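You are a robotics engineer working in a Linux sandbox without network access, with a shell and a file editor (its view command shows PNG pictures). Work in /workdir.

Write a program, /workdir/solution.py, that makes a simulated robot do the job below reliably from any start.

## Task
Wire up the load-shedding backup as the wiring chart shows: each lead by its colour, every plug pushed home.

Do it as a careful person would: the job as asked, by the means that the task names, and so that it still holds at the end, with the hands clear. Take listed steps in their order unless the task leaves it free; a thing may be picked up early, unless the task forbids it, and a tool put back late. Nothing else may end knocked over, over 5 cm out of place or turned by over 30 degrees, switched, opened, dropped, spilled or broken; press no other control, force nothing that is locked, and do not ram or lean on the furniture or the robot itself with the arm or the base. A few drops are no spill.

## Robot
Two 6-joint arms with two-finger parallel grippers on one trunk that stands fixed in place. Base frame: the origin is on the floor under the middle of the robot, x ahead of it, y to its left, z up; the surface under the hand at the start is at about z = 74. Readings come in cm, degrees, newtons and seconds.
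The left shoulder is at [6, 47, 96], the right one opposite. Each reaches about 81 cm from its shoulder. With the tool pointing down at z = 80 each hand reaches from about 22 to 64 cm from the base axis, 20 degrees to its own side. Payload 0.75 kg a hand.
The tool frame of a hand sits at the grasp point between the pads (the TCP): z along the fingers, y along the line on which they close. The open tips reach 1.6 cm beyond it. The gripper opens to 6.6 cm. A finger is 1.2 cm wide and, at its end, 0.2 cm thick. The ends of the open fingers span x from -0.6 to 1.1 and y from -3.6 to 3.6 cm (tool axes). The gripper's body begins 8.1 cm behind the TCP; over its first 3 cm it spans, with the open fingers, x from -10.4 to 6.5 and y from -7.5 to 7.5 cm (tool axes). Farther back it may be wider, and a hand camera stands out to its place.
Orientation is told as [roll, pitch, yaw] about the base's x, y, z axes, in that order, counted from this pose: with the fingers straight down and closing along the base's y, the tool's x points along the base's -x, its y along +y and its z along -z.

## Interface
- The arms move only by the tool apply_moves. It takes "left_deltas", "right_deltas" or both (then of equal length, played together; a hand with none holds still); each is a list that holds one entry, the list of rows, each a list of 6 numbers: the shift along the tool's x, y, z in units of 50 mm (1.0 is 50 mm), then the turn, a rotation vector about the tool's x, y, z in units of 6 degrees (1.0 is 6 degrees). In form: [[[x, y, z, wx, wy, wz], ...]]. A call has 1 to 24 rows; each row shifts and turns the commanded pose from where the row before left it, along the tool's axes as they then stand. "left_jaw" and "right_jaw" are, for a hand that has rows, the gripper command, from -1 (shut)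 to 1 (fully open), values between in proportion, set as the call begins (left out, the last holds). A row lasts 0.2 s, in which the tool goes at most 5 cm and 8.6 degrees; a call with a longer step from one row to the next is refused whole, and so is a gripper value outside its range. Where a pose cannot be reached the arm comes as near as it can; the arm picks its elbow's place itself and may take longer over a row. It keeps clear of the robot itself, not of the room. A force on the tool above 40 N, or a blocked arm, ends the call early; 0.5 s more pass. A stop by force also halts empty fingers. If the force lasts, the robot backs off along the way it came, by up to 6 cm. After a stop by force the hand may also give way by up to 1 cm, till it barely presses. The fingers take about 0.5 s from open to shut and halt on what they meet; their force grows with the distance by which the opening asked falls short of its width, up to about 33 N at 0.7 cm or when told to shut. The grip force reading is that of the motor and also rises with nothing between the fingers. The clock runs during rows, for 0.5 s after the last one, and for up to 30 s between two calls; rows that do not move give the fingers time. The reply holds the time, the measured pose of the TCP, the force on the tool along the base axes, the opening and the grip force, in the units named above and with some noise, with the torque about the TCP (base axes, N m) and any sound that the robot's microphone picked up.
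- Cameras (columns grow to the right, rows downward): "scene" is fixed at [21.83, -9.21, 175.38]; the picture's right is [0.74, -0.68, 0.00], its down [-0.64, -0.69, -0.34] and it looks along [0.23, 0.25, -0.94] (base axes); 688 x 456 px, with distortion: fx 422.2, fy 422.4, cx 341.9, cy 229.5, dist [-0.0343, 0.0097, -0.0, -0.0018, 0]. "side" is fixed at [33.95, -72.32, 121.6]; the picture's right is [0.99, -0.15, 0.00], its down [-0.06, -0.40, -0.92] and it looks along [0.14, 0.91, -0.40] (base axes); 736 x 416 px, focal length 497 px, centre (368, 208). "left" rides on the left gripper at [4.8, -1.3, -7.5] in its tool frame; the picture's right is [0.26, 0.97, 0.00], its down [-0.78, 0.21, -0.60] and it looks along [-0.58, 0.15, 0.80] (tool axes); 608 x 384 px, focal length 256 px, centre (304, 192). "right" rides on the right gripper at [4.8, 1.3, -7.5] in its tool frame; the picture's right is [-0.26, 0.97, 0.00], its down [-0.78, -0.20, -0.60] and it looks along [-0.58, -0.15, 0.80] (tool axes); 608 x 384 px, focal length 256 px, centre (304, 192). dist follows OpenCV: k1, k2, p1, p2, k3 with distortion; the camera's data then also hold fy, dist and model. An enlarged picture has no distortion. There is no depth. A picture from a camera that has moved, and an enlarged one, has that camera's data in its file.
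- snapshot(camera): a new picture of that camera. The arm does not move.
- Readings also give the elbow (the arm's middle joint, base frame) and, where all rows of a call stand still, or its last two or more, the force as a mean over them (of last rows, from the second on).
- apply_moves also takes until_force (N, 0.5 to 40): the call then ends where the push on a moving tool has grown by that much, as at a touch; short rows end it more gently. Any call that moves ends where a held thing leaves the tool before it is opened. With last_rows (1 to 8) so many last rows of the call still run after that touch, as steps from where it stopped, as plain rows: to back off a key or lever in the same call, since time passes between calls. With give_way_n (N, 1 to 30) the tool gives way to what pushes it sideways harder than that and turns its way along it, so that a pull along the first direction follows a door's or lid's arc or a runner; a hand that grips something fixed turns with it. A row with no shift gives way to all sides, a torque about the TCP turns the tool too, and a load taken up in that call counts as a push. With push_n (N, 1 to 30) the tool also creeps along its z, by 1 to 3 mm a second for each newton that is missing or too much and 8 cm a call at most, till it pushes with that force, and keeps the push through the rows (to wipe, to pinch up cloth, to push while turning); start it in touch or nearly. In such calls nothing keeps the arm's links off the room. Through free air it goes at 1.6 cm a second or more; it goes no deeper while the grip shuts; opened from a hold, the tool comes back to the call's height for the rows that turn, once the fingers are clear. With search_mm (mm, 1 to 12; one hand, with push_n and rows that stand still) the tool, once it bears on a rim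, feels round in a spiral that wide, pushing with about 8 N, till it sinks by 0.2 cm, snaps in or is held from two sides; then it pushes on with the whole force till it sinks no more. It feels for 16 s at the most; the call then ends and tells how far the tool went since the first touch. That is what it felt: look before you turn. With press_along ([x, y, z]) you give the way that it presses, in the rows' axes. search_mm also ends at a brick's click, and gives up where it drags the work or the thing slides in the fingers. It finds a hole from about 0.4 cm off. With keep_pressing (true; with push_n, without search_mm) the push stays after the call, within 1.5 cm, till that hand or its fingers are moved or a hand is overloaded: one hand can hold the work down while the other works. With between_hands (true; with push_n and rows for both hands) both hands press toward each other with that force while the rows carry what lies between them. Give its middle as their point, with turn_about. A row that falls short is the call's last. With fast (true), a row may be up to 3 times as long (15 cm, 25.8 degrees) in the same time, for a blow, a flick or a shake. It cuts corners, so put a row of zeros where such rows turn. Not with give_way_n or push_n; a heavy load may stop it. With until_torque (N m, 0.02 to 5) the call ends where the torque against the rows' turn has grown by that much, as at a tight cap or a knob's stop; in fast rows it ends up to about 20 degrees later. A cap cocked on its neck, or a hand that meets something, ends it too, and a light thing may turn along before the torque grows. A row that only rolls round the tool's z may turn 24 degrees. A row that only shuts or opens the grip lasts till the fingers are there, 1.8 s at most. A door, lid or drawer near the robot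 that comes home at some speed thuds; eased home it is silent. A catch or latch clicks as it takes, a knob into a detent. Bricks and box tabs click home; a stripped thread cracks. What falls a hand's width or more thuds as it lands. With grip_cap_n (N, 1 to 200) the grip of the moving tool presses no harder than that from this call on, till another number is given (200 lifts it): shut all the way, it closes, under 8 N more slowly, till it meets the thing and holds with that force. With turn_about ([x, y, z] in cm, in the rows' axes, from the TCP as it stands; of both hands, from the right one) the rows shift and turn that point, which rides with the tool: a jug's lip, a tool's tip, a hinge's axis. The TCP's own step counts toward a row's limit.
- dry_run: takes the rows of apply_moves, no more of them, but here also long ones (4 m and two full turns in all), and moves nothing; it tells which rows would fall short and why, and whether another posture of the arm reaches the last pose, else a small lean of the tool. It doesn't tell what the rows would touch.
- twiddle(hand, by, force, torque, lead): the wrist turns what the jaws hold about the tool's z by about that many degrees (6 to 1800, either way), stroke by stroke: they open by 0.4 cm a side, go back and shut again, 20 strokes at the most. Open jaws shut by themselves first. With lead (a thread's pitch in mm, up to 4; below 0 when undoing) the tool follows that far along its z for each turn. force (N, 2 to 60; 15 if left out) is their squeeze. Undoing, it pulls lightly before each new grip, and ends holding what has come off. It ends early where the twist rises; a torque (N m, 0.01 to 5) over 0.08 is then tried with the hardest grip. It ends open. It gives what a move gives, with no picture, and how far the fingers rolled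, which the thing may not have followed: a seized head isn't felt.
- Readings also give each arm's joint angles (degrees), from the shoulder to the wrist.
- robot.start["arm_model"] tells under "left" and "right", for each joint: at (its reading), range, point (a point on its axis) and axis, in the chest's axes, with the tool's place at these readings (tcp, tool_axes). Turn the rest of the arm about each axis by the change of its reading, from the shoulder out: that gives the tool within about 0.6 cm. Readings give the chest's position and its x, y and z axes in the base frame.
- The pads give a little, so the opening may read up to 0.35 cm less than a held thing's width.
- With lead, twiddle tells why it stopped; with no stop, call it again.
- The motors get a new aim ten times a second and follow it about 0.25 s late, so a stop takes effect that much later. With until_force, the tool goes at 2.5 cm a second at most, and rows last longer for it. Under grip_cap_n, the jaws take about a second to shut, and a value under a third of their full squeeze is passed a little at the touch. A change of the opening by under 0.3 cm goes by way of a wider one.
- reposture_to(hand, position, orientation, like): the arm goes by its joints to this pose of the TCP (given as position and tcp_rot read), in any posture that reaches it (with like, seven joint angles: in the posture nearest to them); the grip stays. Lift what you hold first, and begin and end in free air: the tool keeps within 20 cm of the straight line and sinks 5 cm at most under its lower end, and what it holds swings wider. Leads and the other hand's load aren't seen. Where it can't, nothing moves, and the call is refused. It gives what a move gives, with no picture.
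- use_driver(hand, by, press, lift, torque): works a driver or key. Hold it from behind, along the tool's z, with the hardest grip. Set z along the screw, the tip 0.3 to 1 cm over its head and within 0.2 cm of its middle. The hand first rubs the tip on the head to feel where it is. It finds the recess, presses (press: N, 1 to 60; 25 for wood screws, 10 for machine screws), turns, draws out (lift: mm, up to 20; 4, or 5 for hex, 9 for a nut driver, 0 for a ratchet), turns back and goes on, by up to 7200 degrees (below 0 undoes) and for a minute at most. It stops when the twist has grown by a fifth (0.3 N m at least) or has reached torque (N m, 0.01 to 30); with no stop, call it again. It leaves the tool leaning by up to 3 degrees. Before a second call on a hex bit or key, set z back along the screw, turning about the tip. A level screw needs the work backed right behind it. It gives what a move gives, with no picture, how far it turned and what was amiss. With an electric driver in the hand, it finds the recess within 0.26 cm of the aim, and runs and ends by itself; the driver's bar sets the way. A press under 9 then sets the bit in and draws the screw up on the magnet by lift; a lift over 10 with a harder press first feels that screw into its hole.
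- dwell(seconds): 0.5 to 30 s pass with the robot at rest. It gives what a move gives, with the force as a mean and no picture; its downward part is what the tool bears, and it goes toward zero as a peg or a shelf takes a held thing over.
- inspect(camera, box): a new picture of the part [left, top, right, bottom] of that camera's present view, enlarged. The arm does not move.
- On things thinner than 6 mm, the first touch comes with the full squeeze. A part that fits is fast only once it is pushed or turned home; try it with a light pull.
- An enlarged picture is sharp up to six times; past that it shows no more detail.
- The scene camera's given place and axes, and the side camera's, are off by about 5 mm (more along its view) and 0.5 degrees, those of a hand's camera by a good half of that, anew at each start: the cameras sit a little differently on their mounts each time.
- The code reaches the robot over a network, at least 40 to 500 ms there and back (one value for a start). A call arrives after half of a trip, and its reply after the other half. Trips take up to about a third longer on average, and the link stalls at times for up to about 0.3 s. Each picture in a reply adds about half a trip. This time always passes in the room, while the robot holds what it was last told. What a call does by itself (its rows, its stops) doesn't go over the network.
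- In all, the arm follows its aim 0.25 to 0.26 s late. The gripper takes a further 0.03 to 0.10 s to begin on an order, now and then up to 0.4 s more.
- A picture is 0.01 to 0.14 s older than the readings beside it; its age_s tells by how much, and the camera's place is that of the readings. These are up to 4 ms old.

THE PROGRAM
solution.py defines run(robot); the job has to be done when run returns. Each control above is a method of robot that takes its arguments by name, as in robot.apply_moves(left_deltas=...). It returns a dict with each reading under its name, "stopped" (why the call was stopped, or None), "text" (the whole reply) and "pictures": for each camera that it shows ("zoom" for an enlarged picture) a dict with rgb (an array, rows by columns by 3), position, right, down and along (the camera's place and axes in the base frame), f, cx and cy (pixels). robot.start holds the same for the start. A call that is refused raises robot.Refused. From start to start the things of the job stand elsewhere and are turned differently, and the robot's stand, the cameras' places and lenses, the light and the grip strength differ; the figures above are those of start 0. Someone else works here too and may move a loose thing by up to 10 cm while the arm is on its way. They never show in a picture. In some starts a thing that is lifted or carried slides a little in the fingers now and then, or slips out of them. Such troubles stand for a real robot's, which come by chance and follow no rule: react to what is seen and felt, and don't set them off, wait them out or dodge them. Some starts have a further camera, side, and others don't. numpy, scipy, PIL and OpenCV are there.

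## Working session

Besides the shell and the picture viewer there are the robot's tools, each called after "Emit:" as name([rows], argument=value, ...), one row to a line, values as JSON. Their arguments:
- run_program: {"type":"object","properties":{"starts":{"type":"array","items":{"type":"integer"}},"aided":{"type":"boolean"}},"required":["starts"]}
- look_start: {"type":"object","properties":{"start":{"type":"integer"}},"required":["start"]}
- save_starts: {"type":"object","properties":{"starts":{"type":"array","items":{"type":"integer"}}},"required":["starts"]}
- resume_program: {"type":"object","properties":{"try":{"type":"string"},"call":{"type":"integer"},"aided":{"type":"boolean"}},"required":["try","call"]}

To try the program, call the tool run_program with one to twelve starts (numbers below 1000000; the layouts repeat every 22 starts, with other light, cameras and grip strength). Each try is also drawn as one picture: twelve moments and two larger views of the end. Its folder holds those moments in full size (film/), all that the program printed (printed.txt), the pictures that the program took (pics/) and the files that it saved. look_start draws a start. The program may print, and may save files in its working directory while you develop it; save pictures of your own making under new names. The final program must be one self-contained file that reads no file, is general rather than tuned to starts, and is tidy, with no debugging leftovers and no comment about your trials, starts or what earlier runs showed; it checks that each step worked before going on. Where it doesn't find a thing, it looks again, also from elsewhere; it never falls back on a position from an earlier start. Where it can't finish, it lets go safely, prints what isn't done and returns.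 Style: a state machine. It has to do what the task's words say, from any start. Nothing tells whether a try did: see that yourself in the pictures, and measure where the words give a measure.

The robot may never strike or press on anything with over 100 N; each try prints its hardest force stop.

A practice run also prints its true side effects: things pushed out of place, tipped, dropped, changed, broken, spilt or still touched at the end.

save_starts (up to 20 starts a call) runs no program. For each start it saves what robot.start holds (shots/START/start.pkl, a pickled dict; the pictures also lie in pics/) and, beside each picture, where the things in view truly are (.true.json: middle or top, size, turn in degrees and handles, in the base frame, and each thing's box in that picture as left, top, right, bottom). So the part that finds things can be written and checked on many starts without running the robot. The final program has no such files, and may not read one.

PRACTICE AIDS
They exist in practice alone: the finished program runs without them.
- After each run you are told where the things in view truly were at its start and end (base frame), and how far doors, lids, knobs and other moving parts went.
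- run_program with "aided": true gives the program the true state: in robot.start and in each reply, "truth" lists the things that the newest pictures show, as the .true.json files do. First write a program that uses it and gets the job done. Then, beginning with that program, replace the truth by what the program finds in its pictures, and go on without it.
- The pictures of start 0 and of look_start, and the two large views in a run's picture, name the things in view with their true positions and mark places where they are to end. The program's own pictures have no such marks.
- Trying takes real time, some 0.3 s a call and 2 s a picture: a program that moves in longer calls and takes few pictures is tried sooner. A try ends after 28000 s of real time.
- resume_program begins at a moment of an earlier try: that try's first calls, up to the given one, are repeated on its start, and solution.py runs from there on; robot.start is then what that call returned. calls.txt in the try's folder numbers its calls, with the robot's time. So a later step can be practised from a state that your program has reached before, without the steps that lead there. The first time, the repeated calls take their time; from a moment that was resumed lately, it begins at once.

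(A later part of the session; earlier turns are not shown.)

```bash
cd /workdir && sed -n 1,420p src/g_job.py
```

```text
# ---------------------------------------------------------------------------- the job

TRAVEL_Z, OVERLOOK_Z = 12.0, 42.0
PATIENCE = 16       # troubles with one lead before it is left undone


def seat(socket):
    """The pose of a plug that is home in the socket."""
    return Pose(np.eye(3), [0, SOCKETS[socket][0], SOCKET_HEIGHT])


def shape_for(socket):
    return SHAPES[SOCKETS[socket][1]]


def span_of(colour):
    """The y of a lead's left socket and of its right one."""
    return np.array([SOCKETS[socket][0] for socket in WIRING[colour]])


def side_of(colour):
    """1 for the lead that belongs at the row's left end, -1 for the one at its right end, else 0."""
    return int(span_of(colour).mean() / 25)


def remoteness(place, wish):
    """How far a place on the table is from the one wished for, ten degrees counting as a centimetre."""
    return np.linalg.norm(place.p - wish.p) + 0.1 * abs(place.heading - wish.heading)


@dataclass
class Errand:
    """One trip of one plug: to its socket, or only to a better place on the table."""
    plug: Sighting
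    socket: str
    aside: float = None     # if it is only being cleared out of the way: the y where it should lie
    spots: list = None      # if it is taken by the cord: where that may be pinched, the best first
    place: Pose = None      # where the plug is to be laid down, if not going to its socket
    arm: Arm = None
    pitch: float = 0.0
    held: Pose = None       # the plug in the hand's frame
    pushes: int = 0
    given_up: bool = False

    @property
    def shape(self):
        return self.plug.shape

    @property
    def colour(self):
        return self.plug.colour

    @property
    def behind(self):
        """How much of the lead hangs in front of the fingers."""
        return self.spots[0].behind if self.spots else 0.0

    @property
    def start(self):
        """Where the plug lies; if taken by the cord, where it would lie were the cord straight."""
        if not self.spots:
            return self.plug.level
        spot = self.spots[0].frame.p * [1, 1, 0]
        x, y, _ = self.plug.middle - spot
        R = turn(np.arctan2(y, x) * UP)
        return Pose(R, spot + R @ [self.behind, 0, self.shape.height / 2])

    def grasp(self, pitch):
        """The hand's pose in the plug's frame."""
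        if not self.spots:
            return self.shape.grasp(pitch)
        heading = self.spots[0].frame.heading
        heading += 180 * (abs(heading) > 100) - self.start.heading
        return Pose(euler(0, 0, heading), [-self.behind, 0, 0]) @ self.shape.grasp(pitch, -0.5)

    def holds(self):
        """Whether the fingers stand as far apart as what they should hold is wide."""
        if self.spots:
            return 0.1 < self.arm.width < 0.6
        return abs(self.arm.width + 0.12 - self.shape.width) < 0.16

    def hand_for(self, gap):
        """The hand's pose that puts the held plug's nose so far in front of its socket."""
        return seat(self.socket).shifted(-(gap + self.shape.nose) * AHEAD) @ self.held.inverse()


class Job:
    """The state machine. Each state does one step, checks it and returns the next state."""

    def __init__(self, robot):
        self.robot = robot
        self.fronts = Fronts()
        self.arms = [Arm(robot, side) for side in ("left", "right")]
        self.active = self.arms[0]
        self.errand = None
        self.loose = {colour: [] for colour in WIRING}
        self.home = set()
        self.hidden = set()                         # leads with a plug that a full search did not find
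        self.troubles = dict.fromkeys(WIRING, 0)    # all the effort spent on each lead in vain
        self.failures = dict.fromkeys(WIRING, 0)    # its setbacks since it was last moved
        self.row_found = self.checked = False

    # ---- what is known

    def empty_sockets(self, colour):
        return [socket for socket in WIRING[colour] if socket not in self.home]

    def taken_sockets(self, colour):
        return [socket for socket in WIRING[colour] if socket in self.home]

    def popped(self):
        """Whether a plug has been heard to come out since the row was last checked."""
        return any("pop" in arm.sounds for arm in self.arms)

    def open_leads(self):
        return [colour for colour in WIRING
                if self.empty_sockets(colour) and self.troubles[colour] < PATIENCE]

    def missing(self):
        """The leads that have a plug yet to be looked for."""
        return [colour for colour in self.open_leads()
                if len(self.loose[colour]) < len(self.empty_sockets(colour)) and colour not in self.hidden]

    def sight(self, scene, colour):
        """The loose plugs of a colour in a picture; they replace what was known of them."""
        view, sockets = scene.view, self.empty_sockets(colour)
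        seated = [view.project(seat(socket)([-1.4, 0, 0])) for socket in self.taken_sockets(colour)]
        seen = [plug for plug in scene.plugs(colour, sorted({SOCKETS[socket][1] for socket in sockets}))
                if all(np.linalg.norm(view.project(plug.middle) - pixel)
                       > 1.5 * view.f / np.linalg.norm(plug.middle - view.pose.p) for pixel in seated)]
        older = [old for old in self.loose[colour] if not scene.vacated(old)
                 and all(np.linalg.norm(old.middle - new.middle) > 2.5 for new in seen)]
        self.loose[colour] = (seen + older)[:len(sockets)]
        return seen[:len(sockets)]

    def forget(self, plug):
        self.loose[plug.colour] = [other for other in self.loose[plug.colour] if other is not plug]

    def stir(self):
        """Note that any loose lead may have moved."""
        for plugs in self.loose.values():
            for plug in plugs:
                plug.scene = None

    def take_bearings(self, arm, view):
        """Correct the arm's readings by the fronts in a picture; False if too little of them shows."""
        for reaches in ((0.8, 0.4, 0.2), (2.5, 1.0, 0.4, 0.2)):
            camera, spread, agreeing = self.fronts.fit(view, view.pose, *arm.expected_camera(), reaches)
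            if agreeing >= 7:
                arm.correct(camera, spread)
                view.pose = camera
                return True
        return False

    # ---- plans

    def obstacles(self):
        """The devices and the plugs that stand out of them, as boxes."""
        return np.array(FURNITURE + [seat(socket)([[-4.4, -1, -0.8], [0, 1, 0.8]]) for socket in self.home])

    def tethered(self, point):
        """The nearest point to which the hand can bring the lead without tugging at its other plug."""
        errand = self.errand
        for socket in self.taken_sockets(errand.colour):
            anchor = seat(socket)(errand.shape.tail)
            slack = CORD_LENGTH - 6 - max(errand.behind + errand.shape.tail[0], 0)
            point = anchor + (point - anchor) * min(slack / np.linalg.norm(point - anchor), 1)
        return point

    def best_way(self, grasps, poses, liked):
        """The arm and the pitch that hold a plug at each of the poses most easily, or None."""
        obstacles, ways = self.obstacles(), []
        for arm in self.arms:
            for pitch, grasp in grasps.items():
                room = 7
                for pose in poses:
                    room = min(room, arm.room(pose @ grasp, obstacles)) if room > 2 else room
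                ways += [(room - 0.12 * abs(pitch - liked), arm, pitch)] if room > 2 else []
        return max(ways, key=lambda way: way[0])[1:] if ways else None

    def way_home(self, start):
        socket = self.errand.socket
        grasps = {pitch: shape_for(socket).grasp(pitch) for pitch in range(-44, -15, 4)}
        return self.best_way(grasps, (start, seat(socket)), -28)

    def way_to(self, errand, *places):
        grasps = {pitch: errand.grasp(pitch) for pitch in range(0, -41, -8)}
        return self.best_way(grasps, (errand.start, *places), -12)

    def tolerance(self):
        """The area of other cords that may lie where the fingers come down: more as the troubles grow."""
        return 0.05 + 0.1 * max(self.troubles[self.errand.colour] - 6, 0)

    def pinch_spots(self, least):
        """Where, at least so far behind the plug, its cord lies free and within reach; the best first."""
        plug = self.errand.plug
        liked = (8, 13, 6, 17)[self.failures[plug.colour] % 4]
        rated = [(plug.scene.clutter(plug.colour, spot), spot)
                 for spot in plug.cord[::2] if spot.behind > least]
        rated.sort(key=lambda pair: pair[0] + 0.02 * abs(pair[1].behind - liked))
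        return [spot for clutter, spot in rated
                if clutter < self.tolerance() and self.way_to(replace(self.errand, spots=[spot]))]

    def sprung(self, place):
        """How a plug that is laid down so may come to rest, as its cord draws it back and into line."""
        errand = self.errand
        ends = [seat(socket) for socket in self.taken_sockets(errand.colour)]
        ends += [plug.pose for plug in self.loose[errand.colour] if plug is not errand.plug] + [place]
        away = unit((place.p - ends[0]([-17, 0, 0])) * [1, 1, 0])
        heading = place.heading + 0.6 * wrap(np.degrees(np.arctan2(away[1], away[0])) - place.heading)
        return errand.shape.lying(place(errand.shape.middle) - away, heading)

    def restful(self, place):
        """Whether the plug can be laid down so: with the fingers over the table and the cord at ease."""
        errand = self.errand
        hand, bow = place([-max(errand.behind, 3), 0, 0]), [-11, 0, 0]
        return (hand[0] > 2 - TABLE_DEPTH and max(abs(hand[1]), abs(place.p[1])) < TABLE_SIDE - 2
                and abs(wrap(self.sprung(place).heading - place.heading)) < 48
                and np.allclose(self.tethered(hand), hand)
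                and all(np.linalg.norm(place(bow) - seat(socket)(bow)) < CORD_LENGTH - 18
                        for socket in self.taken_sockets(errand.colour)))

    def places(self, xs, ys):
        """The restful poses of the plug with its middle on a grid."""
        spots = grid(xs, ys, (0, -25, 25, -50, 50, -85, 85))
        return list(filter(self.restful, (self.errand.shape.lying(spot, spot[2]) for spot in spots)))

    def first_usable(self, places):
        """The first place within reach, of those that most surely lead on to the plug's socket."""
        best, record = None, -1
        for place in places:
            rest = self.sprung(place)
            worth = len(list(takewhile(self.way_home, (place, rest, rest.shifted(-1.5 * AHEAD)))))
            if worth > record and self.way_to(self.errand, place):
                best, record = place, worth
            if record == 3:
                break
        return best

    def pairs(self, colour):
        """The lead's loose plugs with their sockets, matched so that it is not crossed over itself.

        If the lead needs both arms, the socket nearer to the robot's middle comes first: that leaves
        slack to pass the other plug across. Else the pair whose move drags the other plug less does.
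        A pair that keeps failing gives up its turn.
        """
        plugs = sorted(self.loose[colour], key=lambda plug: -plug.middle[1])
        sockets, (left, right) = self.empty_sockets(colour), span_of(colour)
        if len(plugs) == 1:
            return [(plugs[0], min(sockets, key=lambda socket: shape_for(socket) is not plugs[0].shape))]
        if all(plug.shape is not shape_for(socket) for plug, socket in zip(plugs, sockets)):
            plugs.reverse()
        middle, (first, second) = self.active.offset[1], (plug.middle[1] for plug in plugs)
        right_first = abs(first - right - 22) < abs(left - second - 22)
        if right < middle < left and right < first and second < left:
            right_first = middle - right < left - middle
        return list(zip(plugs, sockets))[::-1 if right_first != self.failures[colour] // 3 % 2 else 1]

    def lead_rank(self, colour):
        """A lead that is begun is finished first; the others go from the middle of the row outward."""
        return self.troubles[colour] // 5, len(self.empty_sockets(colour)), abs(span_of(colour).mean())

    def clearing(self, colour):
        """The errand that takes a plug of an outer lead beyond the inner ones, which would cover it."""
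        side, inner = side_of(colour), [other for other in self.open_leads() if not side_of(other)]
        if not (side and inner) or len(self.loose[colour]) < 2 or self.troubles[colour] >= 5:
            return None
        taken = [y for other in inner for y in span_of(other)]
        taken += [plug.pose([x, 0, 0])[1] for other in inner for plug in self.loose[other] for x in (0, -12)]
        free = min(max(side * y for y in taken) + 6, TABLE_SIDE - 13)
        pairs = sorted(self.pairs(colour), key=lambda pair: -side * pair[0].middle[1])
        outer, other = (side * plug.middle[1] for plug, _ in pairs)
        if outer < free:
            return Errand(*pairs[0], aside=side * (free + 9))
        return Errand(*pairs[1], aside=side * max(free - 1, outer - 9)) if other < free - 5 else None

    @staticmethod
    def caught(plug):
        """How far behind the plug its half of the cord last runs under another lead; or 0."""
        return max((behind for behind, _ in plug.under if behind < CORD_LENGTH / 2 + 4), default=0)

    # ---- moves that several states share

    def use(self, arm):
        """Make this the working arm, with the other one out of its way."""
        if self.active is not arm:
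            self.park(self.active)
        self.active = arm

    def arm_near(self, y):
        return max(self.arms, key=lambda arm: (y - arm.offset[1]) * arm.outward)

    def rise(self, arm):
        """Up to travelling height, clear of the devices."""
        here = arm.pose
        if here.p[2] < TRAVEL_Z - 2:
            lifted = drawn_back(here, 0, max(6.0 - here.p[2], 0)).shifted(2 * UP)
            arm.go(lifted, arm.upright([min(lifted.p[0], -7), lifted.p[1], TRAVEL_Z]))
        arm.unwind()

    def park(self, arm):
        self.rise(arm)
        arm.go(tool_at([31, 36 * arm.outward, TABLE_Z + 24] + arm.offset, -8))

    def view_from(self, arm, pose, at=None, zoom=1.0):
        """Bring the open hand to a pose high over the table and take a picture."""
        self.use(arm)
        self.rise(arm)
        arm.go(pose, opening=6.6)
        view = arm.look(at, zoom)
        self.take_bearings(arm, view)
        return view

    def overlook(self, y):
        """The table about this y from above, out of two pictures, as the fingers hide much of each."""
        arm = self.arm_near(y)
        self.use(arm)
        self.rise(arm)
        aside = np.clip((y - arm.offset[1]) * arm.outward, 11, 38) * arm.outward
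        eye = np.array([3 - TABLE_DEPTH, aside + arm.offset[1], OVERLOOK_Z])
        lean = Pose(turn(np.arctan2(y - eye[1], OVERLOOK_Z) * AHEAD), np.zeros(3))
        views, hidden = [], []
        for pitch in (6, -12):
            hand = lean @ tool_at(np.zeros(3), pitch, -14 * arm.outward)
            arm.go(hand.shifted(eye - hand(arm.eye.p)), opening=6.6)
            views.append(arm.look([eye[0] + OVERLOOK_Z * np.tan(np.radians(8 - pitch)), y, 0], 2))
            hidden.append(arm.fingers(views[-1]))
        scene = Scene(from_above(views, hidden, y))
        arm.table_tint = scene.table
        return scene

    def take_stock(self, y):
        """Bring the loose plugs about this y up to date, with the course of their cords."""
        scene = self.overlook(y)
        for colour in self.open_leads():
            self.sight(scene, colour)
            for plug in self.loose[colour]:
                if abs(plug.middle[1] - y) < 20:
                    scene.trace(plug)
                    plug.scene = scene if abs(plug.pose([-6, 0, 0])[1] - y) < 10 else None

    def gap_at(self, arm, socket):
        """How far the socket's plug stands off its front: infinite if it has none, None if unclear."""
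        shape, home = shape_for(socket), seat(socket)
        scene = Scene(arm.look(home(shape.middle), 4), arm.table_tint)
        if self.fronts.shows_hole(scene.view, socket):
            return np.inf
        outline = Outline(scene.view, shape, scene.others(COLOUR_OF[socket], "white"))
        pose, support = outline.best_fit(home, spread_of([0.4, 0.07, 0.07], [3, 2, 2]),
                                         np.outer([-0.5, -1.0], np.eye(6)[0]))
        return -pose.p[0] if support > 0.7 else None

    def close_up(self, pose, zoom):
        """An enlarged picture of the errand's plug, which is at this pose by the fingers, ready to fit."""
        errand = self.errand
        view = errand.arm.look(pose(errand.shape.middle), zoom)
        others = Scene(view, errand.arm.table_tint).others(errand.colour, "white")
        return Outline(view, errand.shape, errand.arm.near_finger(view) | others)

    def watch(self, arm, y):
        """Bring the hand to where it sees the fronts about this y and the plugs in them."""
        self.view_from(arm, tool_at([-7, y, 13], -28))

    def reach_for(self, arm, hand, opening, distances):
        """Come down along the fingers toward a pose, slowly from the given distances on."""
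        arm.go(drawn_back(hand, 0, 5.0), opening=opening)
        arm.go(drawn_back(hand, 0, 3.6), pace=0.5)
        for distance in distances:
            arm.glide(drawn_back(hand, 0, distance))

    # ---- the states: finding things

    def find_row(self):
        """Each arm learns where its camera sits on the hand and where the row of devices is."""
        for arm in self.arms:
            arm.go(tool_at([-24, 34 * arm.outward, 24], 0), opening=6.6)
        for arm in self.arms:
            eyes = []
            for y in (34, 29, 39, 24, 44):
                arm.go(tool_at([-24, y * arm.outward, 24], 0))
                view = arm.look(arm.pose([TIP_BACK, 0, TIP_REACH]), 2.2)
                eye = camera_on_hand(view, arm.mount, arm.width)
                if eye and any(np.linalg.norm(eye.p - other.p) < 0.1 for other in eyes):
                    arm.eye = eye
                    break
                eyes += [eye] if eye else []
            else:
                raise GiveUp(f"the {arm.side} camera does not show the fingertips")
        for arm in self.arms:
            self.use(arm)
            for x, y, pitch in ((-21, 20, -45), (-27, 14, -48), (-18, 28, -40), (-27, 30, -55)):
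                arm.go(tool_at([x, y * arm.outward, 18], pitch))
                view = arm.look()
                view.pose, _, agreeing = self.fronts.search(view)
                if agreeing >= 25 and self.take_bearings(arm, view):
                    break
            else:
                raise GiveUp(f"the {arm.side} camera does not show the row of devices")
        self.row_found = True
        return self.survey

    def survey(self):
        """Look over the table, from above and then from nearer by, till every loose plug is seen."""
        near = self.errand.plug.middle[1] if self.errand else -40
        for ys, close in (((-28, 0, 28), False), ((-48, -15, 15, 48), False), (range(-48, 49, 16), True)):
            for y in sorted(ys, key=lambda y: abs(y - near)):
                if not self.missing():
                    return self.choose
                if not close:
                    self.take_stock(y)
                    continue
                arm = self.arm_near(y)
                scene = Scene(self.view_from(arm, tool_at([-15, y, 18], -26, -14 * arm.outward)))
                for colour in self.missing():
                    self.sight(scene, colour)
        return self.search_sockets

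    def search_sockets(self):
```

```bash
cd /workdir && sed -n 420,800p src/g_job.py; cat src/z_run.py
```

```text
    def search_sockets(self):
        """A plug that is not on the table may have stayed in its socket."""
        for colour in self.missing():
            for socket in self.empty_sockets(colour):
                y = seat(socket).p[1]
                arm = self.arm_near(y)
                self.watch(arm, y)
                if self.gap_at(arm, socket) not in (None, np.inf):
                    self.home.add(socket)
                    return self.judge(arm, socket) or self.choose
            print(f"A {colour} plug is nowhere to be seen.")
            self.hidden.add(colour)
            self.troubles[colour] += 1 if self.loose[colour] else 5
        return self.choose

    def choose(self):
        """Decide what comes next."""
        if self.popped() or not (self.open_leads() or self.checked):
            return self.check
        if not self.open_leads():
            return self.finish
        in_sight = [colour for colour in self.open_leads() if self.loose[colour]]
        if not in_sight:
            self.hidden.clear()
        if self.missing():
            return self.survey
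        colour = min(in_sight, key=self.lead_rank)
        clearings = map(self.clearing, WIRING) if len(self.empty_sockets(colour)) == 2 else ()
        self.errand = next(filter(None, clearings), Errand(*self.pairs(colour)[0]))
        return self.plan if self.errand.plug.scene else self.study

    def study(self):
        """See from above how the chosen plug and its cord lie now."""
        self.take_stock(self.errand.plug.pose([-6, 0, 0])[1])
        self.troubles[self.errand.colour] += 0.1
        return self.choose

    # ---- the states: getting hold of a plug

    def plan(self):
        """Take the plug straight to its socket if its cord is free and one hand can do it."""
        errand = self.errand
        caught = self.caught(errand.plug)
        if self.failures[errand.colour] % 3 == 2 or (
                caught and self.troubles[errand.colour] < 8 and self.pinch_spots(caught + 1.5)):
            return self.unthread
        way = errand.aside is None and self.way_home(errand.start)
        if not way:
            return self.stage if self.way_to(errand) else self.unthread
        errand.arm, errand.pitch = way
        return self.locate

    def unthread(self):
        """Resolve to take the lead by its cord, which draws the plug out from under what hinders it."""
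        errand = self.errand
        errand.spots = self.pinch_spots(max(self.caught(errand.plug) + 1.5, 4.5)) or self.pinch_spots(4.5)
        return self.stage

    def stage(self):
        """Find a clear spot on the table from which the plug can go on."""
        errand = self.errand
        if errand.spots == []:
            raise Setback(f"the {errand.colour} cord lies free nowhere within reach")
        middle, nearest = errand.plug.middle, 36 + self.active.offset[0]
        wish = errand.shape.lying(middle + np.clip(seat(errand.socket).p - middle, -6, 6) * [0, 1, 0], 0)
        if errand.aside is not None:
            wish = errand.shape.lying([-8, errand.aside], -8 * np.sign(errand.aside))
        rough = self.places(np.arange(-6.5, nearest, -3), wish.p[1] + np.arange(-60, 61, 3))
        aim = self.first_usable(sorted(rough, key=lambda place: remoteness(place, wish)))
        if aim is None:
            raise Setback(f"there is no place to lay the {errand.colour} plug")
        scene = errand.plug.scene if abs(aim.p[1] - middle[1]) < 9 else self.overlook(aim.p[1])
        places = self.places(np.arange(-6.5, nearest, -1.5), aim.p[1] + np.arange(-14, 15)) + [aim]
        clear = scene.clearance(np.array([place(grid([0.5, -1.4, -3.5], 0, 0)) for place in places])).min(1)
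        cost = [0.06 * remoteness(place, aim) for place in places] - np.minimum(clear, 3.5)
        errand.place = self.first_usable([places[k] for k in np.argsort(cost)[:200]] + [aim])
        errand.arm, errand.pitch = self.way_to(errand, errand.place)
        return self.locate_cord if errand.spots else self.locate

    def look_along(self, point):
        """A picture of the point along the line on which the fingers will come down."""
        errand = self.errand
        heading = heading_of(errand.start @ errand.grasp(errand.pitch))
        pose = errand.arm.facing(point, 22, min(errand.pitch + 25, 4), heading, 25)
        return Scene(self.view_from(errand.arm, pose, point, 1.4))

    def locate(self):
        """See the plug from near by, and that the fingers have room beside it."""
        errand = self.errand
        old = errand.plug
        scene = self.look_along(old.middle)
        known = self.loose[old.colour]
        self.forget(old)
        plug = next(filter(old.agrees_with, self.sight(scene, old.colour)), None)
        self.troubles[old.colour] += 0.1 if plug else 0.5
        if plug:
            errand.plug = plug
            plug.cord, plug.under, plug.scene = old.cord, old.under, old.scene
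        elif scene.vacated(old):
            return self.choose
        else:
            self.loose[old.colour] = known
        if scene.tangle(errand.plug) > self.tolerance() + 0.1:
            return self.unthread
        if plug is None:
            raise Setback(f"the {old.colour} plug is not seen clearly from near by")
        if plug.shape is not shape_for(errand.socket):
            errand.socket = next(other for other in WIRING[old.colour] if other != errand.socket)
        elif errand.arm.room(errand.start @ errand.grasp(errand.pitch), self.obstacles()) > 1:
            return self.pick
        errand.place = None
        return self.plan if self.troubles[old.colour] < PATIENCE else self.choose

    def locate_cord(self):
        """See the spot on the cord from near by, and that no other cord comes between the fingers."""
        errand = self.errand
        old = errand.spots[0]
        scene = self.look_along(old.frame.p)
        spot = scene.cord_near(errand.colour, old)
        if spot is None:
            raise Setback(f"the {errand.colour} cord is not where it was seen")
        if scene.clutter(errand.colour, spot) > self.tolerance() + 0.05:
            errand.spots = [other for other in errand.spots if abs(other.behind - old.behind) > 2]
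            return self.stage
        errand.spots[0] = spot
        hands = [pose @ errand.grasp(errand.pitch) for pose in (errand.start, errand.place)]
        if min(errand.arm.room(hand, self.obstacles()) for hand in hands) <= 0:
            raise Setback(f"the hand does not reach the {errand.colour} cord as it lies")
        return self.pinch

    def pick(self):
        """Slide the fingers down beside the plug, looking once more on the way, and shut them."""
        errand = self.errand
        arm, shape, lying, grasp = errand.arm, errand.shape, errand.start, errand.grasp(errand.pitch)
        self.reach_for(arm, lying @ grasp, shape.width + CLEARANCE, [1.9])
        slides = np.diag([0.5, 0.5, 0, 0, 0.3, 0])[[4, 0, 1]]
        seen, support = self.close_up(lying, 2.5).best_fit(lying, spread_of([0.5, 0.5, 0.25], [3, 3, 8]),
                                                           [*slides, *-slides[1:]])
        if support < 0.6:
            raise Setback(f"the {errand.colour} plug no longer lies where it was seen")
        R = euler(0, 0, seen.heading)
        lying = Pose(R, seen(shape.middle) - R @ shape.middle)
        arm.glide(drawn_back(lying @ grasp, 0, 0.7))
        arm.glide(lying @ grasp)
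        errand.held = Pose(grasp.inverse().R, (arm.pose.inverse() @ lying).p * [1, 0, 1])
        arm.shut()
        return self.carry

    def pinch(self):
        """Pinch the cord gently, with the fingertips on the table."""
        errand = self.errand
        grasp = errand.grasp(errand.pitch)
        self.reach_for(errand.arm, errand.start @ grasp, 1.8, [1.9, 0.7, -0.2])
        errand.held = grasp.inverse()
        errand.arm.shut(10)
        return self.carry

    # ---- the states: with a plug in the hand

    def carry(self):
        """Draw the plug out, lift it and bring it over the other leads to its socket or its new place."""
        errand = self.errand
        arm, here = errand.arm, errand.arm.pose
        if not errand.holds():
            raise Setback(f"the fingers shut to {arm.width} cm, not on the {errand.colour} lead")
        self.forget(errand.plug)
        self.hidden.discard(errand.colour)
        self.stir()
        height = max(TRAVEL_Z, errand.behind + 5)
        if errand.place:
            point = errand.place([-4.5 if errand.spots else -2, 0, 0])
            heading = heading_of(errand.place @ errand.held.inverse())
        else:
            point, heading = [-8.5, 0.9 * seat(errand.socket).p[1]], 0
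        out = drawn_back(here, 0 if errand.spots else 2.2, 0).shifted(0.6 * UP)
        up = drawn_back(out, 0, 3.5)
        arm.go(here.shifted(0.6 * UP), out, up,
               arm.upright(self.tethered(np.array([min(up.p[0], -8), up.p[1], height])), heading_of(here)),
               arm.upright(self.tethered(np.array([*point[:2], height])), heading),
               pace=1.0 if errand.spots else 2.0)
        if not errand.holds():
            raise Setback(f"the {errand.colour} lead slipped out of the fingers")
        return self.put_down if errand.place else self.align

    def put_down(self):
        """Lay the held plug on the table, with the cord trailing behind it, and let go."""
        errand = self.errand
        arm, goal = errand.arm, errand.place @ errand.held.inverse()
        if errand.spots:
            trailing = goal.shifted(errand.behind * (0.65 * UP + 0.35 * errand.place.R[:, 0]))
            arm.go(arm.upright(self.tethered(trailing.p), heading_of(goal)), goal.shifted(2.5 * UP), pace=1.0)
            arm.glide(goal.shifted(1.0 * UP))
        else:
            arm.go(goal.shifted(2.5 * UP), pace=1.0)
            arm.glide(goal.shifted(0.2 * UP))
        arm.let_go()
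        errand.held = None
        errand.plug = Sighting(errand.colour, errand.shape, errand.place)
        self.loose[errand.colour].insert(0, errand.plug)
        self.troubles[errand.colour] += 0.5
        self.failures[errand.colour] = 0
        return self.study

    def measure_hold(self):
        """Find how the plug sits in the fingers; False if the picture does not show it."""
        errand = self.errand
        arm, shape = errand.arm, errand.shape
        outline = self.close_up(arm.pose @ errand.held, 3)
        if not errand.holds():
            raise Setback(f"the {errand.colour} plug is no longer between the fingers")
        expected = arm.pose @ errand.held
        slides = np.diag([0.5, 0, 0.35, 0, 0.25, 0])[[0, 2, 4]]
        pose, support = outline.best_fit(expected, spread_of([0.3, 0.04, 0.2], [0.7, 6, 0.7], expected.R),
                                         [*slides, *-slides])
        if support < 0.65:
            return False
        errand.held = arm.pose.inverse() @ pose
        hand = errand.hand_for(-shape.nose)
        if hand([TIP_FRONT, 0, TIP_REACH])[0] > -0.15 or not 0.2 < hand.R[0, 2] < 0.8 or arm.spare(hand) < 0:
            raise Setback(f"the {errand.colour} plug has slid in the fingers")
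        return True

    def depth(self):
        """How far the held plug's nose is past the socket's mouth."""
        errand = self.errand
        return (errand.arm.pose @ errand.held)([errand.shape.nose, 0, 0])[0]

    def align(self):
        """Take bearings from above the socket, then bring the nose up to the hole in a few legs."""
        errand = self.errand
        arm = errand.arm
        y = seat(errand.socket).p[1]
        for x, share, z in ((-6.0, 0.9, 11.0), (-8.0, 0.78, 13.0)):
            poses = [tool_at([x, share * y, z], pitch) for pitch in (-34, -30, -26, -22, -40)]
            arm.go(max(poses, key=lambda pose: min(arm.spare(pose), 4)), pace=2.0)
            if self.take_bearings(arm, arm.look()):
                break
        else:
            raise Setback(f"the front of {errand.socket} is not seen")
        arm.go(errand.hand_for(4.4).shifted(3.0 * UP), errand.hand_for(4.6), errand.hand_for(3.6), pace=1.5)
        seen = self.measure_hold()
        arm.glide(errand.hand_for(2.4))
        arm.glide(errand.hand_for(1.3))
        self.take_bearings(arm, arm.look())
        if not (self.measure_hold() or seen):
            raise Setback(f"the {errand.colour} plug does not sit in the fingers as it should")
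        for gap in (0.7, 0.4, 0.15):
            arm.glide(errand.hand_for(gap))
        return self.push

    def push(self):
        """Push the plug in till it snaps home; harder only if it is seen to be in the hole."""
        errand = self.errand
        arm, before = errand.arm, errand.arm.pose
        errand.pushes += 1
        if arm.press(20, 4 + 2 * errand.pushes):
            return self.release
        on_course = np.linalg.norm((arm.pose.p - before.p)[1:]) < 1.5
        if on_course and self.measure_hold() and self.depth() > 0.25:
            if arm.press(30, 2) or self.depth() > errand.shape.nose - 0.1:
                return self.release
        arm.go(arm.pose.shifted(-2.5 * AHEAD), errand.hand_for(3.5).shifted(2 * UP), pace=0.8)
        if errand.pushes == 3 or not on_course:
            raise Setback(f"the {errand.colour} plug does not go into {errand.socket}")
        arm.unwind()
        return self.align

    def release(self):
        """Let go, draw back and see that the plug stays home."""
        errand = self.errand
        arm = errand.arm
        arm.let_go()
        errand.held = None
        self.home.add(errand.socket)
        self.checked = False
        arm.go(drawn_back(arm.pose, 0, 3.5), pace=1.2)
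        self.watch(arm, seat(errand.socket).p[1])
        return self.judge(arm, errand.socket) or self.choose

    # ---- the states: checking and mending

    def judge(self, arm, socket):
        """Note whether the socket's plug is home; returns the state that mends it if it is only loose."""
        colour, gap = COLOUR_OF[socket], self.gap_at(arm, socket)
        most = 0.2 if self.popped() else 0.3
        if gap is None or gap > most:
            self.watch(arm, 0.85 * seat(socket).p[1] + 2 * arm.outward)
            gap = min({gap, self.gap_at(arm, socket)} - {None}, default=0)
        if gap <= most:
            self.failures[colour] = 0
            return None
        print(f"The {colour} plug is not home in {socket}.")
        self.home.discard(socket)
        self.troubles[colour] += 1
        self.stir()
        if gap == np.inf or self.troubles[colour] >= PATIENCE:
            return None
        self.errand = Errand(Sighting(colour, shape_for(socket), seat(socket).shifted(-gap * AHEAD)), socket)
        return self.regrip

    def regrip(self):
        """Take hold again of a plug that hangs in its socket."""
        errand = self.errand
        way = self.way_home(errand.plug.pose)
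        if not way:
            raise Setback(f"no hand reaches {errand.socket}")
        errand.arm, errand.pitch = arm, pitch = way
        hand = errand.plug.pose @ errand.grasp(pitch)
        self.watch(arm, hand.p[1])
        self.reach_for(arm, hand, errand.shape.width + CLEARANCE, [1.9, 0.7, 0])
        errand.held = errand.grasp(pitch).inverse()
        arm.shut()
        if not errand.holds():
            raise Setback(f"the fingers shut to {arm.width} cm, not on the {errand.colour} plug")
        return self.push

    def check(self):
        """Look along the row at every plug that should be home."""
        for name, device in DEVICES.items():
            sockets = [socket for socket in SOCKETS if socket in self.home and socket.startswith(name)]
            arm = self.arm_near(device.y)
            if sockets:
                self.watch(arm, device.y)
            for socket in sockets:
                mend = self.judge(arm, socket)
                if mend:
                    return mend
        for arm in self.arms:
            arm.sounds.clear()
        self.checked = not self.open_leads()
        return self.choose

    def recover(self):
        """After a setback: lay what the hand holds back on the table, rise and choose afresh."""
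        errand, arm = self.errand, self.active
        self.stir()
        if errand:
            self.troubles[errand.colour] += 1
            self.failures[errand.colour] += 1
        if errand and errand.held:
            if not errand.given_up and arm.pose.p[2] > 3 and arm.width > 0.12:
                errand.given_up = True
                self.lay_back(arm, errand)
            errand.held = None
            arm.let_go()
        self.rise(arm)
        return self.choose if self.row_found else self.find_row

    def lay_back(self, arm, errand):
        """Lower the held lead to just over where it was taken up, but clear of the devices."""
        here, there = arm.pose, errand.start @ errand.grasp(errand.pitch)
        point = self.tethered(np.array([min(there.p[0], -8), there.p[1], TIP_REACH + 1.4]))
        back = here.shifted([min(-8 - here.p[0], 0), 0, 1])
        over = arm.upright([*point[:2], max(back.p[2], 8)], heading_of(there))
        arm.go(back, over, arm.upright(point, heading_of(there)), pace=1.0)

    def finish(self):
        """Hands clear of everything."""
        self.park(self.active)
        return None

    def work(self):
        """Run the states to their end; after too many setbacks, only get the hands clear."""
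        state, setbacks = self.find_row, 0
        while state and setbacks < 60:
            try:
                state = state()
            except (Setback, self.robot.Refused) as setback:
                print(f"Setback: {setback}.")
                setbacks += 1
                state = self.recover
            except GiveUp as reason:
                print(f"Cannot go on: {reason}.")
                state = self.finish
            if setbacks >= 50 and state in (self.choose, self.find_row):
                state = self.finish
        for colour in WIRING:
            for socket in self.empty_sockets(colour):
                print(f"Not done: the {colour} lead is not plugged into {socket}.")


def run(robot):
    Job(robot).work()
```

```bash
cd /workdir && cat src/f_arm.py; cat exp/dbg.py; cat exp/hooks.py
```

```text
# ---------------------------------------------------------------------------- the arms

# Points on the half-open fingers, on the gripper's body and on the motor that stands out from it.
HAND = np.vstack([
    *(grid([TIP_FRONT - 0.17 * up, TIP_BACK + 0.23 * up], np.linspace(-1, 1, 7) * (1.6 + 0.53 * up),
           TIP_REACH - up) for up in range(7)),
    grid([-1.5, 6.5], [-7.5, 0, 7.5], -8.1), grid([-10.4, -8, -5], [-3.5, 0, 3.5], [-8.1, -11])])


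def heading_of(hand):
    return wrap(hand.heading + 180)


def drawn_back(hand, level, along):
    """The hand moved back over the table, and then back along its fingers."""
    return hand.shifted(-level * euler(0, 0, heading_of(hand))[:, 0] - along * hand.R[:, 2])


class Arm:
    """One arm, steered in the row's frame.

    The readings of its joints are each off by some angle. A Kalman filter learns these errors and
    the row's place from the bearings that the camera takes; what it leaves over is the `rest`.
    """
    REST = spread_of(0.1, 0.25)

    def __init__(self, robot, side):
        self.robot, self.side = robot, side
        self.outward = 1 if side == "left" else -1
        self.sounds, self.table_tint, self.adrift = [], None, False
        self._take(robot.start)
        self.aim = self.read
        self.offset, self.errors, self.rest = np.array([-55.0, 0.0, -TABLE_Z]), np.zeros(6), np.zeros(6)
        self.doubt = np.diag(np.r_[8, 10, 0.5, np.radians([1, 0.8, 0.8, 3, 2, 2])] ** 2)
        self.camera = View(robot.start["pictures"][side])
        self.mount = self.eye = self.read.inverse() @ self.camera.read
        self._measure_links(robot.start["arm_model"][side], robot.start["chest position"])

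    def _measure_links(self, model, chest):
        shoulder, elbow, wrist = np.array(model["point"])[[1, 3, 5]]
        self.shoulder = shoulder + chest
        self.upper_arm, self.forearm, self.hand = (
            np.linalg.norm(link) for link in (elbow - shoulder, wrist - elbow, model["tcp"] - wrist))
        lean = np.degrees(np.arccos((elbow - shoulder)[2] / self.upper_arm))
        self.most_lean = lean + model["range"][1][1] - model["at"][1]

    def _take(self, reply):
        side = self.side
        self.read = Pose(euler(*reply[f"{side}_tcp_rot"]) @ FINGERS_DOWN, reply[f"{side}_position"])
        self.angles = np.array(reply[f"{side}_joint angles"])
        self.width = reply[f"{side}_gripper_width"]
        self.reply = reply
        self._listen(reply)

    def _listen(self, reply):
        self.sounds += re.findall(r"\w+", " ".join(re.findall("heard:(.*)", reply.get("text", ""))))

    # ---- where the hand is

    def _joints(self, hand):
        """A point on each joint's axis, and the axes, for a pose of the hand in the base frame."""
        wrist = hand([0, 0, -self.hand])
        span = wrist - self.shoulder
        length, outward = np.linalg.norm(span), unit(span * [1, 1, 0])
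        cosine = (self.upper_arm ** 2 + length ** 2 - self.forearm ** 2) / (2 * self.upper_arm * length)
        lean = np.arccos(span[2] / length) - np.arccos(min(cosine, 1))
        elbow = self.shoulder + self.upper_arm * (np.sin(lean) * outward + np.cos(lean) * UP)
        across, forearm, fingers = np.cross(UP, outward), unit(wrist - elbow), hand.R[:, 2]
        return (np.array([self.shoulder, self.shoulder, elbow, wrist, wrist, wrist]),
                np.array([UP, across, across, forearm, unit(np.cross(forearm, fingers)), fingers]))

    def _skewed(self, hand, errors):
        """Where the hand comes when each joint is turned by its error."""
        points, axes = self._joints(hand)
        for point, R in zip(points[::-1], turn(axes * errors[:, None])[::-1]):
            hand = Pose(R, point - R @ point) @ hand
        return hand

    @property
    def pose(self):
        return self._skewed(self.read, self.errors).shifted(self.offset).nudged(self.rest)

    def as_read(self, pose):
        return self._skewed(pose.nudged(-self.rest).shifted(-self.offset), -self.errors)

    def _slope(self):
        """How the camera's pose changes with the row's place and with the joints' errors."""
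        points, axes = self._joints(self.read)
        levers = np.cross(axes, self.read(self.eye.p) - points)
        return np.hstack([np.eye(6)[:, :3], np.hstack([levers, axes]).T])

    def expected_camera(self):
        """Where the filter puts the camera, and the covariance of that."""
        slope = self._slope()
        return self.pose.nudged(-self.rest) @ self.eye, slope @ self.doubt @ slope.T + self.REST

    def correct(self, camera, spread):
        """Take in the camera's pose and covariance as a fit gave them that began from the expected ones."""
        expected, before = self.expected_camera()
        gain = self.doubt @ self._slope().T @ np.linalg.inv(before)
        step = gain @ camera.minus(expected)
        self.offset, self.errors, self.rest = self.offset + step[:3], self.errors + step[3:], np.zeros(6)
        self.doubt = self.doubt - gain @ (before - spread) @ gain.T
        self.rest = (camera @ self.eye.inverse()).minus(self.pose)

    def spare(self, pose):
        """The degrees that are left at this pose, to a joint's end or to the wrist's dead point."""
        hand = self.as_read(pose)
        (shoulder, _, elbow, wrist, _, _), (_, across, _, forearm, hinge, fingers) = self._joints(hand)
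        if np.linalg.norm(wrist - elbow) > self.forearm + 0.01 or np.linalg.norm((wrist - shoulder)[:2]) < 14:
            return -90.0
        lean, roll, bend, spin = np.degrees(np.arccos(np.clip(
            [unit(elbow - shoulder) @ UP, across @ hinge, forearm @ fingers, hinge @ hand.R[:, 1]], -1, 1)))
        return min(self.most_lean - lean, bend - 7, 120 - bend, 100 - roll, 160 - spin)

    def room(self, pose, obstacles):
        """The same for working at this pose and drawing back from it; nil if it meets an obstacle."""
        points = pose(HAND)[:, None]
        if np.all((points > obstacles[:, 0]) & (points < obstacles[:, 1]), axis=2).any():
            return 0.0
        return min(self.spare(pose), self.spare(drawn_back(pose, 2.2, 4.0)))

    def upright(self, point, heading=0.0):
        """The hand at a point or as near as it reaches; steep, to keep the wrist off its dead point."""
        inward = unit((self.shoulder + self.offset - point) * [1, 1, 0])
        poses = [(tool_at(point + short * inward, pitch, heading), short)
                 for short in range(0, 13, 3) for pitch in range(0, -49, -8)]
        return max(poses, key=lambda pair: min(self.spare(pair[0]), 5) - pair[1])[0]

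    def facing(self, point, distance, pitch, heading, ahead):
        """The hand's pose whose camera sees the point so many degrees ahead of the fingers' axis."""
        hand = tool_at(np.zeros(3), pitch, heading)
        sight = hand.R @ [-np.sin(np.radians(ahead)), 0, np.cos(np.radians(ahead))]
        return hand.shifted(point - distance * sight - hand(self.eye.p))

    def _finger(self, view, side, margin):
        inner, tip = self.width / 2 - margin, TIP_REACH + margin
        end = grid([TIP_FRONT - margin, TIP_BACK + margin], [inner, inner + 0.3 + margin], tip)
        root = grid([-1.3 - margin, 2.1 + margin], [inner, inner + 3.5 + margin], tip - 6)
        return view.silhouette(self.pose(np.vstack([end, root]) * [1, side, 1]))

    def near_finger(self, view):
        """A mask of the finger on the camera's side, which hides a part of what it holds."""
        return self._finger(view, np.sign(self.eye.p[1]), 0.04)

    def fingers(self, view):
        """A generous mask of both fingers."""
        return self._finger(view, 1, 0.2) | self._finger(view, -1, 0.2)

    def _picture(self, at, zoom):
        if at is None:
            reply = self.robot.snapshot(camera=self.side)
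        else:
            whole = np.array(self.camera.rgb.shape[1::-1])
            size = whole / zoom
            corner = np.clip(self.camera.project(at, self.pose @ self.eye) - size / 2, 0, whole - size)
            reply = self.robot.inspect(camera=self.side, box=np.r_[corner, corner + size].tolist())
        self._listen(reply)
        return View(reply["pictures"][self.side if at is None else "zoom"])

    def look(self, at=None, zoom=1.0):
        """A picture from the hand's camera at rest, enlarged around a point if one is given."""
        for _ in range(3):
            view, before = self._picture(at, zoom), self.read
            self.read = view.read @ self.mount.inverse()
            if np.linalg.norm(self.read.p - before.p) < 0.12:
                break
        view.pose = self.pose @ self.eye
        return view

    # ---- moving

    def _send(self, aims, opening=None, **options):
        """Command one row for each aim; returns why the rows were stopped, or None."""
        if opening is not None:
            options[f"{self.side}_jaw"] = float(np.clip(opening / 3.3 - 1, -1, 1))
        for first in range(0, len(aims), 24):
            route = [self.aim, *aims[first:first + 24]]
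            steps = [here.inverse() @ there for here, there in zip(route, route[1:])]
            rows = [np.r_[step.p / 5, np.degrees(rotvec(step.R)) / 6].tolist() for step in steps]
            self._take(self.robot.apply_moves(**{f"{self.side}_deltas": [rows]}, **options))
            self.aim = route[-1]
            if self.reply["stopped"]:
                self.aim = self.read
                return self.reply["stopped"]
        return None

    @staticmethod
    def _count(step, pace):
        return int(max(np.linalg.norm(step[:3]) / pace, np.degrees(np.linalg.norm(step[3:])) / 6)) + 1

    def _follow(self, aims, **options):
        stopped = self._send(aims, **options)
        if stopped:
            raise Setback(f"the {self.side} arm was {stopped}")

    def go(self, *poses, pace=3.0, **options):
        """Move through the poses, to within the play of the joints; pace is in cm a row."""
        for route in (poses, poses[-1:]):
            aims = [self.aim]
            for pose in route:
                step = self.as_read(pose).minus(aims[-1])
                count, start = self._count(step, pace), aims[-1]
                aims += [start.nudged(step * (k + 1) / count) for k in range(count)]
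            self._follow(aims[1:], **options)
            miss = self.aim.minus(self.read)
            if np.linalg.norm(miss[:3]) < 4 and np.linalg.norm(miss[3:]) < np.radians(9):
                return
            self.aim = self.read
        raise Setback(f"the {self.side} arm fell short of its goal")

    def glide(self, pose):
        """Ease on in the direction of the last move, so that friction keeps the lag as it is."""
        step = self.as_read(pose).minus(self.read)
        shares = np.linspace(0, 1, self._count(step, 0.4) + 4)[1:]
        self._follow([self.aim.nudged(step * share * (2 - share)) for share in shares])

    def shut(self, force=200):
        self._follow([self.aim] * 4, opening=0, grip_cap_n=force)

    def let_go(self):
        opening = self.width + CLEARANCE + 0.1
        if self._send([self.aim] * 3, opening=opening):
            self._follow([self.aim] * 3, opening=opening)

    def press(self, force, search):
        """Push toward the row, feeling round for a hole; True if something snapped in."""
        heard, along, before = len(self.sounds), self.pose.R.T @ AHEAD, self.read
        if not self._send([self.aim] * 3, push_n=force, press_along=along.tolist(), search_mm=search):
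            self.aim, self.adrift = self.aim.shifted(self.read.p - before.p), True
        return "snap" in self.sounds[heard:]

    def unwind(self):
        """Go to the aim by the joints if the wrist has flipped or a search has left the command astray."""
        waist, shoulder, _, elbow, roll, bend, _ = self.angles.tolist()
        if self.adrift or bend < 0 or abs(roll) > 110:
            self.adrift = False
            angles = Rotation.from_matrix(self.aim.R @ FINGERS_DOWN).as_euler("xyz", degrees=True)
            with suppress(self.robot.Refused):
                self._take(self.robot.reposture_to(
                    hand=self.side, position=self.aim.p.tolist(), orientation=angles.tolist(),
                    like=[waist, shoulder, 0, elbow, 0, 45, waist]))

# ---- development only
import sys as _sys
_sys.path.insert(0,'/workdir/exp')
import hooks as _h
def run(robot):
    _h.run(globals(),robot)
import numpy as np, cv2, pickle, os, functools, traceback, time
from scipy.spatial.transform import Rotation
STATES='find_row survey search_sockets choose study plan unthread stage locate locate_cord pick pinch carry put_down align push release regrip check recover finish'.split()
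def run(G,robot,tmax=2500,**kw):
    fh=open('trace.txt','w')
    def print(*a): fh.write(' '.join(map(str,a))+'\n'); fh.flush()
    G['print']=print
    np.set_printoptions(suppress=True,precision=2,linewidth=200)
    Job,Arm,Outline,Fronts,Scene=G['Job'],G['Arm'],G['Outline'],G['Fronts'],G['Scene']
    os.makedirs('dbg',exist_ok=True); st={'n':0,'state':'','calls':0,'panel':0,'sup':0}; LOG=[]
    f2=lambda a:'['+' '.join('%.2f'%v for v in a)+']'
    f1=lambda a:'['+' '.join('%.1f'%v for v in a)+']'
    ang=lambda P:Rotation.from_matrix(P.R).as_euler('xyz',degrees=True)
    def wrap(cls,name):
        def deco(g):
            f=getattr(cls,name); setattr(cls,name,functools.wraps(f)(lambda *a,**k:g(f,*a,**k)))
        return deco
    for name in [n for n in STATES if hasattr(Job,n)]:
        def g(f,self,name=name):
            st['state']=name; e=self.errand; t=max(a.reply['time_s'] for a in self.arms)
            if t>tmax and name=='choose': print('TMAX'); return self.finish
            if name=='plan': print(f'== {e.plug.colour} -> {e.socket if e.aside is None else round(e.aside)} at',f1(e.plug.middle[:2]),'h %.0f'%e.plug.pose.heading,'t',t,'call',st['calls'],'cord %.0f'%(len(e.plug.cord)*.4),'under',sorted({(round(b),c) for b,c in e.plug.under}) or '','pic',st['n'])
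            elif name in('pick','pinch'): print(' '+name,e.arm.side,e.pitch,'at',f1(e.spots[0].frame.p if e.spots else e.plug.middle),'h %.0f sc %.2f'%(e.start.heading,e.plug.score),'behind %.1f'%e.behind if e.spots else '','SHIFT to '+f1(e.place.p[:2])+' h %.0f'%e.place.heading if e.place else '','pic',st['n'])
            elif name=='carry' and (e.spots or not e.holds()): print('   width',e.arm.width)
            elif name not in('choose','align','carry','push','release','locate','locate_cord','put_down','study','stage'): print('--',name,'t',t,'pic',st['n'])
            return f(self)
        wrap(Job,name)(g)
    def save(v): cv2.imwrite(f'dbg/{v.n:03d}.jpg',v.im,[cv2.IMWRITE_JPEG_QUALITY,85])
    @wrap(Arm,'look')
    def _(f,self,*a,**k):
        v=f(self,*a,**k); st['n']+=1; v.n=st['n']; v.im=np.ascontiguousarray(v.rgb[...,::-1]).copy()
        cv2.putText(v.im,f"{v.n} {st['state']} {self.side}",(3,378),0,.5,(255,0,255)); save(v); j=st['job']; e=j.errand
        LOG.append(dict(n=v.n,call=st['calls'],state=st['state'],side=self.side,rgb=cv2.imencode('.png',v.rgb)[1],f=v.f,c=v.centre,R=v.pose.R,p=v.pose.p,tR=self.pose.R,tp=self.pose.p,w=self.width,q=self.angles,fits=[],tint=self.table_tint,rR=v.read.R,rp=v.read.p,err=self.errors.copy(),off=self.offset.copy(),home=set(j.home),socket=e and e.socket,colour=e and e.colour))
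        return v
    @wrap(Job,'take_bearings')
    def _(f,self,arm,v,*a,**k):
        p0=arm.pose; r=f(self,arm,v,*a,**k); LOG[v.n-1].update(R2=v.pose.R,p2=v.pose.p,agree=st['panel'])
        if st['state']=='align': print('   bear n%d'%st['panel'],f2(arm.pose.p-p0.p),'pic',v.n)
        return r
    @wrap(Outline,'fit')
    def _(f,self,pose,prior,spread,*a,**k):
        P,s=f(self,pose,prior,spread,*a,**k); v=self.view
        LOG[v.n-1]['fits'].append((self.shape.kind,pose.R,pose.p,P.R,P.p,s,v.pose.R,v.pose.p))
        if s>.45 or st['state'] not in('survey','locate','study'):
            for part in (self.shape.body,self.shape.boot): cv2.polylines(v.im,[(self._hull(part,P)[1]*16).round().astype(np.int32)],True,(255,0,255),1,cv2.LINE_AA,4)
            cv2.putText(v.im,'%.2f'%s,tuple((v.project(P.p)+[15,0]).astype(int).tolist()),0,.45,(255,255,0)); save(v)
        st['sup']=s; st['fit']=P
        return P,s
    @wrap(Outline,'best_fit')
    def _(f,self,*a,**k):
        r=f(self,*a,**k); st['sup']=r[1]
        if st['state']=='pick': d=a[0].inverse()@r[0]; print('   close s%.2f'%r[1],f2(d(self.shape.middle)-self.shape.middle),f1(ang(d)),'pic',st['n'])
        return r
    fa=G['from_above']
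    def from_above(views,hidden,y):
        v=fa(views,hidden,y); st['n']+=1; v.n=st['n']; v.im=np.ascontiguousarray(v.rgb[...,::-1]).copy(); j=st['job']
        cv2.putText(v.im,f"{v.n} {st['state']} y{y:.0f} t{j.active.reply['time_s']:.0f}",(3,410),0,.6,(255,0,255),2); save(v)
        LOG.append(dict(n=v.n,call=st['calls'],state='top',side=j.active.side,rgb=cv2.imencode('.png',v.rgb)[1],f=v.f,c=v.centre,R=v.pose.R,p=v.pose.p,fits=[],home=set(j.home),y=y))
        return v
    G['from_above']=from_above
    @wrap(Scene,'covers')
    def _(f,self,plug):
        r=f(self,plug); v=self.view
        if plug.cord: cv2.polylines(v.im,[v.project([s.frame.p for s in plug.cord]).round().astype(np.int32)],False,(0,0,0),1)
        for s in plug.cord:
            if any(b==s.behind for b,_ in r): cv2.circle(v.im,tuple(v.project(s.frame.p).round().astype(int).tolist()),9,(255,255,0),1)
        save(v); return r
    @wrap(Scene,'cord_near')
    def _(f,self,colour,spot):
        r=f(self,colour,spot); v=self.view
        for s,c in ((spot,(0,0,0)),(r,(0,255,255))):
            if s: cv2.polylines(v.im,[v.project(s.frame(np.array([[-1,-1,0],[1,-1,0],[1,1,0],[-1,1,0]])*[1.2,1.3,0])).round().astype(np.int32)],True,c,1)
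        save(v); print('   cord',r and (f2((spot.frame.inverse()@r.frame).p[:2]),'clutter %.2f'%self.clutter(colour,r)),'behind %.1f'%spot.behind,'pic',v.n); return r
    @wrap(Scene,'tangle')
    def _(f,self,plug,*a,**k):
        r=f(self,plug,*a,**k)
        if r>.15: print('   ENTANGLED %.2f'%r,'pic',st['n'])
        return r
    @wrap(Fronts,'fit')
    def _(f,self,*a,**k):
        r=f(self,*a,**k); st['panel']=r[2]; return r
    @wrap(Job,'measure_hold')
    def _(f,self,*a,**k):
        e=self.errand
        try: return f(self,*a,**k)
        finally:
            d=e.shape.grasp(e.pitch)@e.held; P=e.arm.pose@e.held
            print('   hold s%.2f'%st['sup'],f2(d.p),'pitch %.0f'%ang(d)[1],'nose',f2(P([e.shape.nose,0,0])-G['seat'](e.socket).p),f1(ang(P)),'pic',st['n'])
    @wrap(Job,'gap_at')
    def _(f,self,arm,socket,*a,**k):
        r=f(self,arm,socket,*a,**k); LOG[-1]['socket']=socket; print('   gap',socket,r if r is None else '%.2f'%r,'n%d s%.2f'%(st['panel'],st['sup']),'pic',st['n']); return r
    @wrap(Arm,'press')
    def _(f,self,*a,**k):
        e=st['job'].errand; e0=self.pose.p-e.hand_for(0).p if e.held else self.pose.p; p0=self.pose.p; t0=self.reply['time_s']; r=f(self,*a,**k)
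        print('   press',a,'from',f2(e0),'went',f2(self.pose.p-p0),'SNAP' if r else 'no','%.0fs'%(self.reply['time_s']-t0),'q45',self.angles[4:6],'' if r else (self.reply['stopped'] or '')[:120],[l for l in self.reply['text'].split('\n') if 'heard' in l and l.strip()!='heard: snap'] or ''); return r
    @wrap(Arm,'_send')
    def _(f,self,aims,*a,**k):
        n=len(self.sounds); r=f(self,aims,*a,**k); st['calls']+=(len(aims)+23)//24
        if self.sounds[n:] and 'push_n' not in k: print('   !!',st['state'],self.sounds[n:],'call',st['calls'])
        return r
    @wrap(Arm,'_follow')
    def _(f,self,aims,*a,**k):
        bad=True
        try:
            r=f(self,aims,*a,**k); m=aims[-1].minus(self.read); bad=np.linalg.norm(m[:3])>3.6 or np.linalg.norm(m[3:])>.14; return r
        finally:
            if bad: print('   miss',st['state'],f2(aims[-1].minus(self.read)),'at',f1(self.pose.p),'rows',len(aims),'call',st['calls'],'q',self.angles,'|',' '.join(l for l in self.reply['text'].split('\n') if not l.startswith(('left','right','chest','time_s')))[:300])
    @wrap(Arm,'unwind')
    def _(f,self):
        r=self.reply; p=self.read; f(self)
        if r is not self.reply: st['calls']+=1; print('   unwound',f2(self.read.minus(p)),'lag',f2(self.aim.minus(self.read)),'%.1fs'%(self.reply['time_s']-r['time_s']),self.reply['stopped'])
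    @wrap(Arm,'_picture')
    def _(f,self,*a,**k):
        st['calls']+=1; return f(self,*a,**k)
    st['job']=j=Job(robot); t0=time.process_time()
    try: j.work()
    except Exception: print(traceback.format_exc()[-1200:])
    finally: print('END t',max(a.reply['time_s'] for a in j.arms),'pics',st['n'],'cpu %.0f'%(time.process_time()-t0),'home',len(j.home)); pickle.dump(LOG,open('log.pkl','wb'))
```

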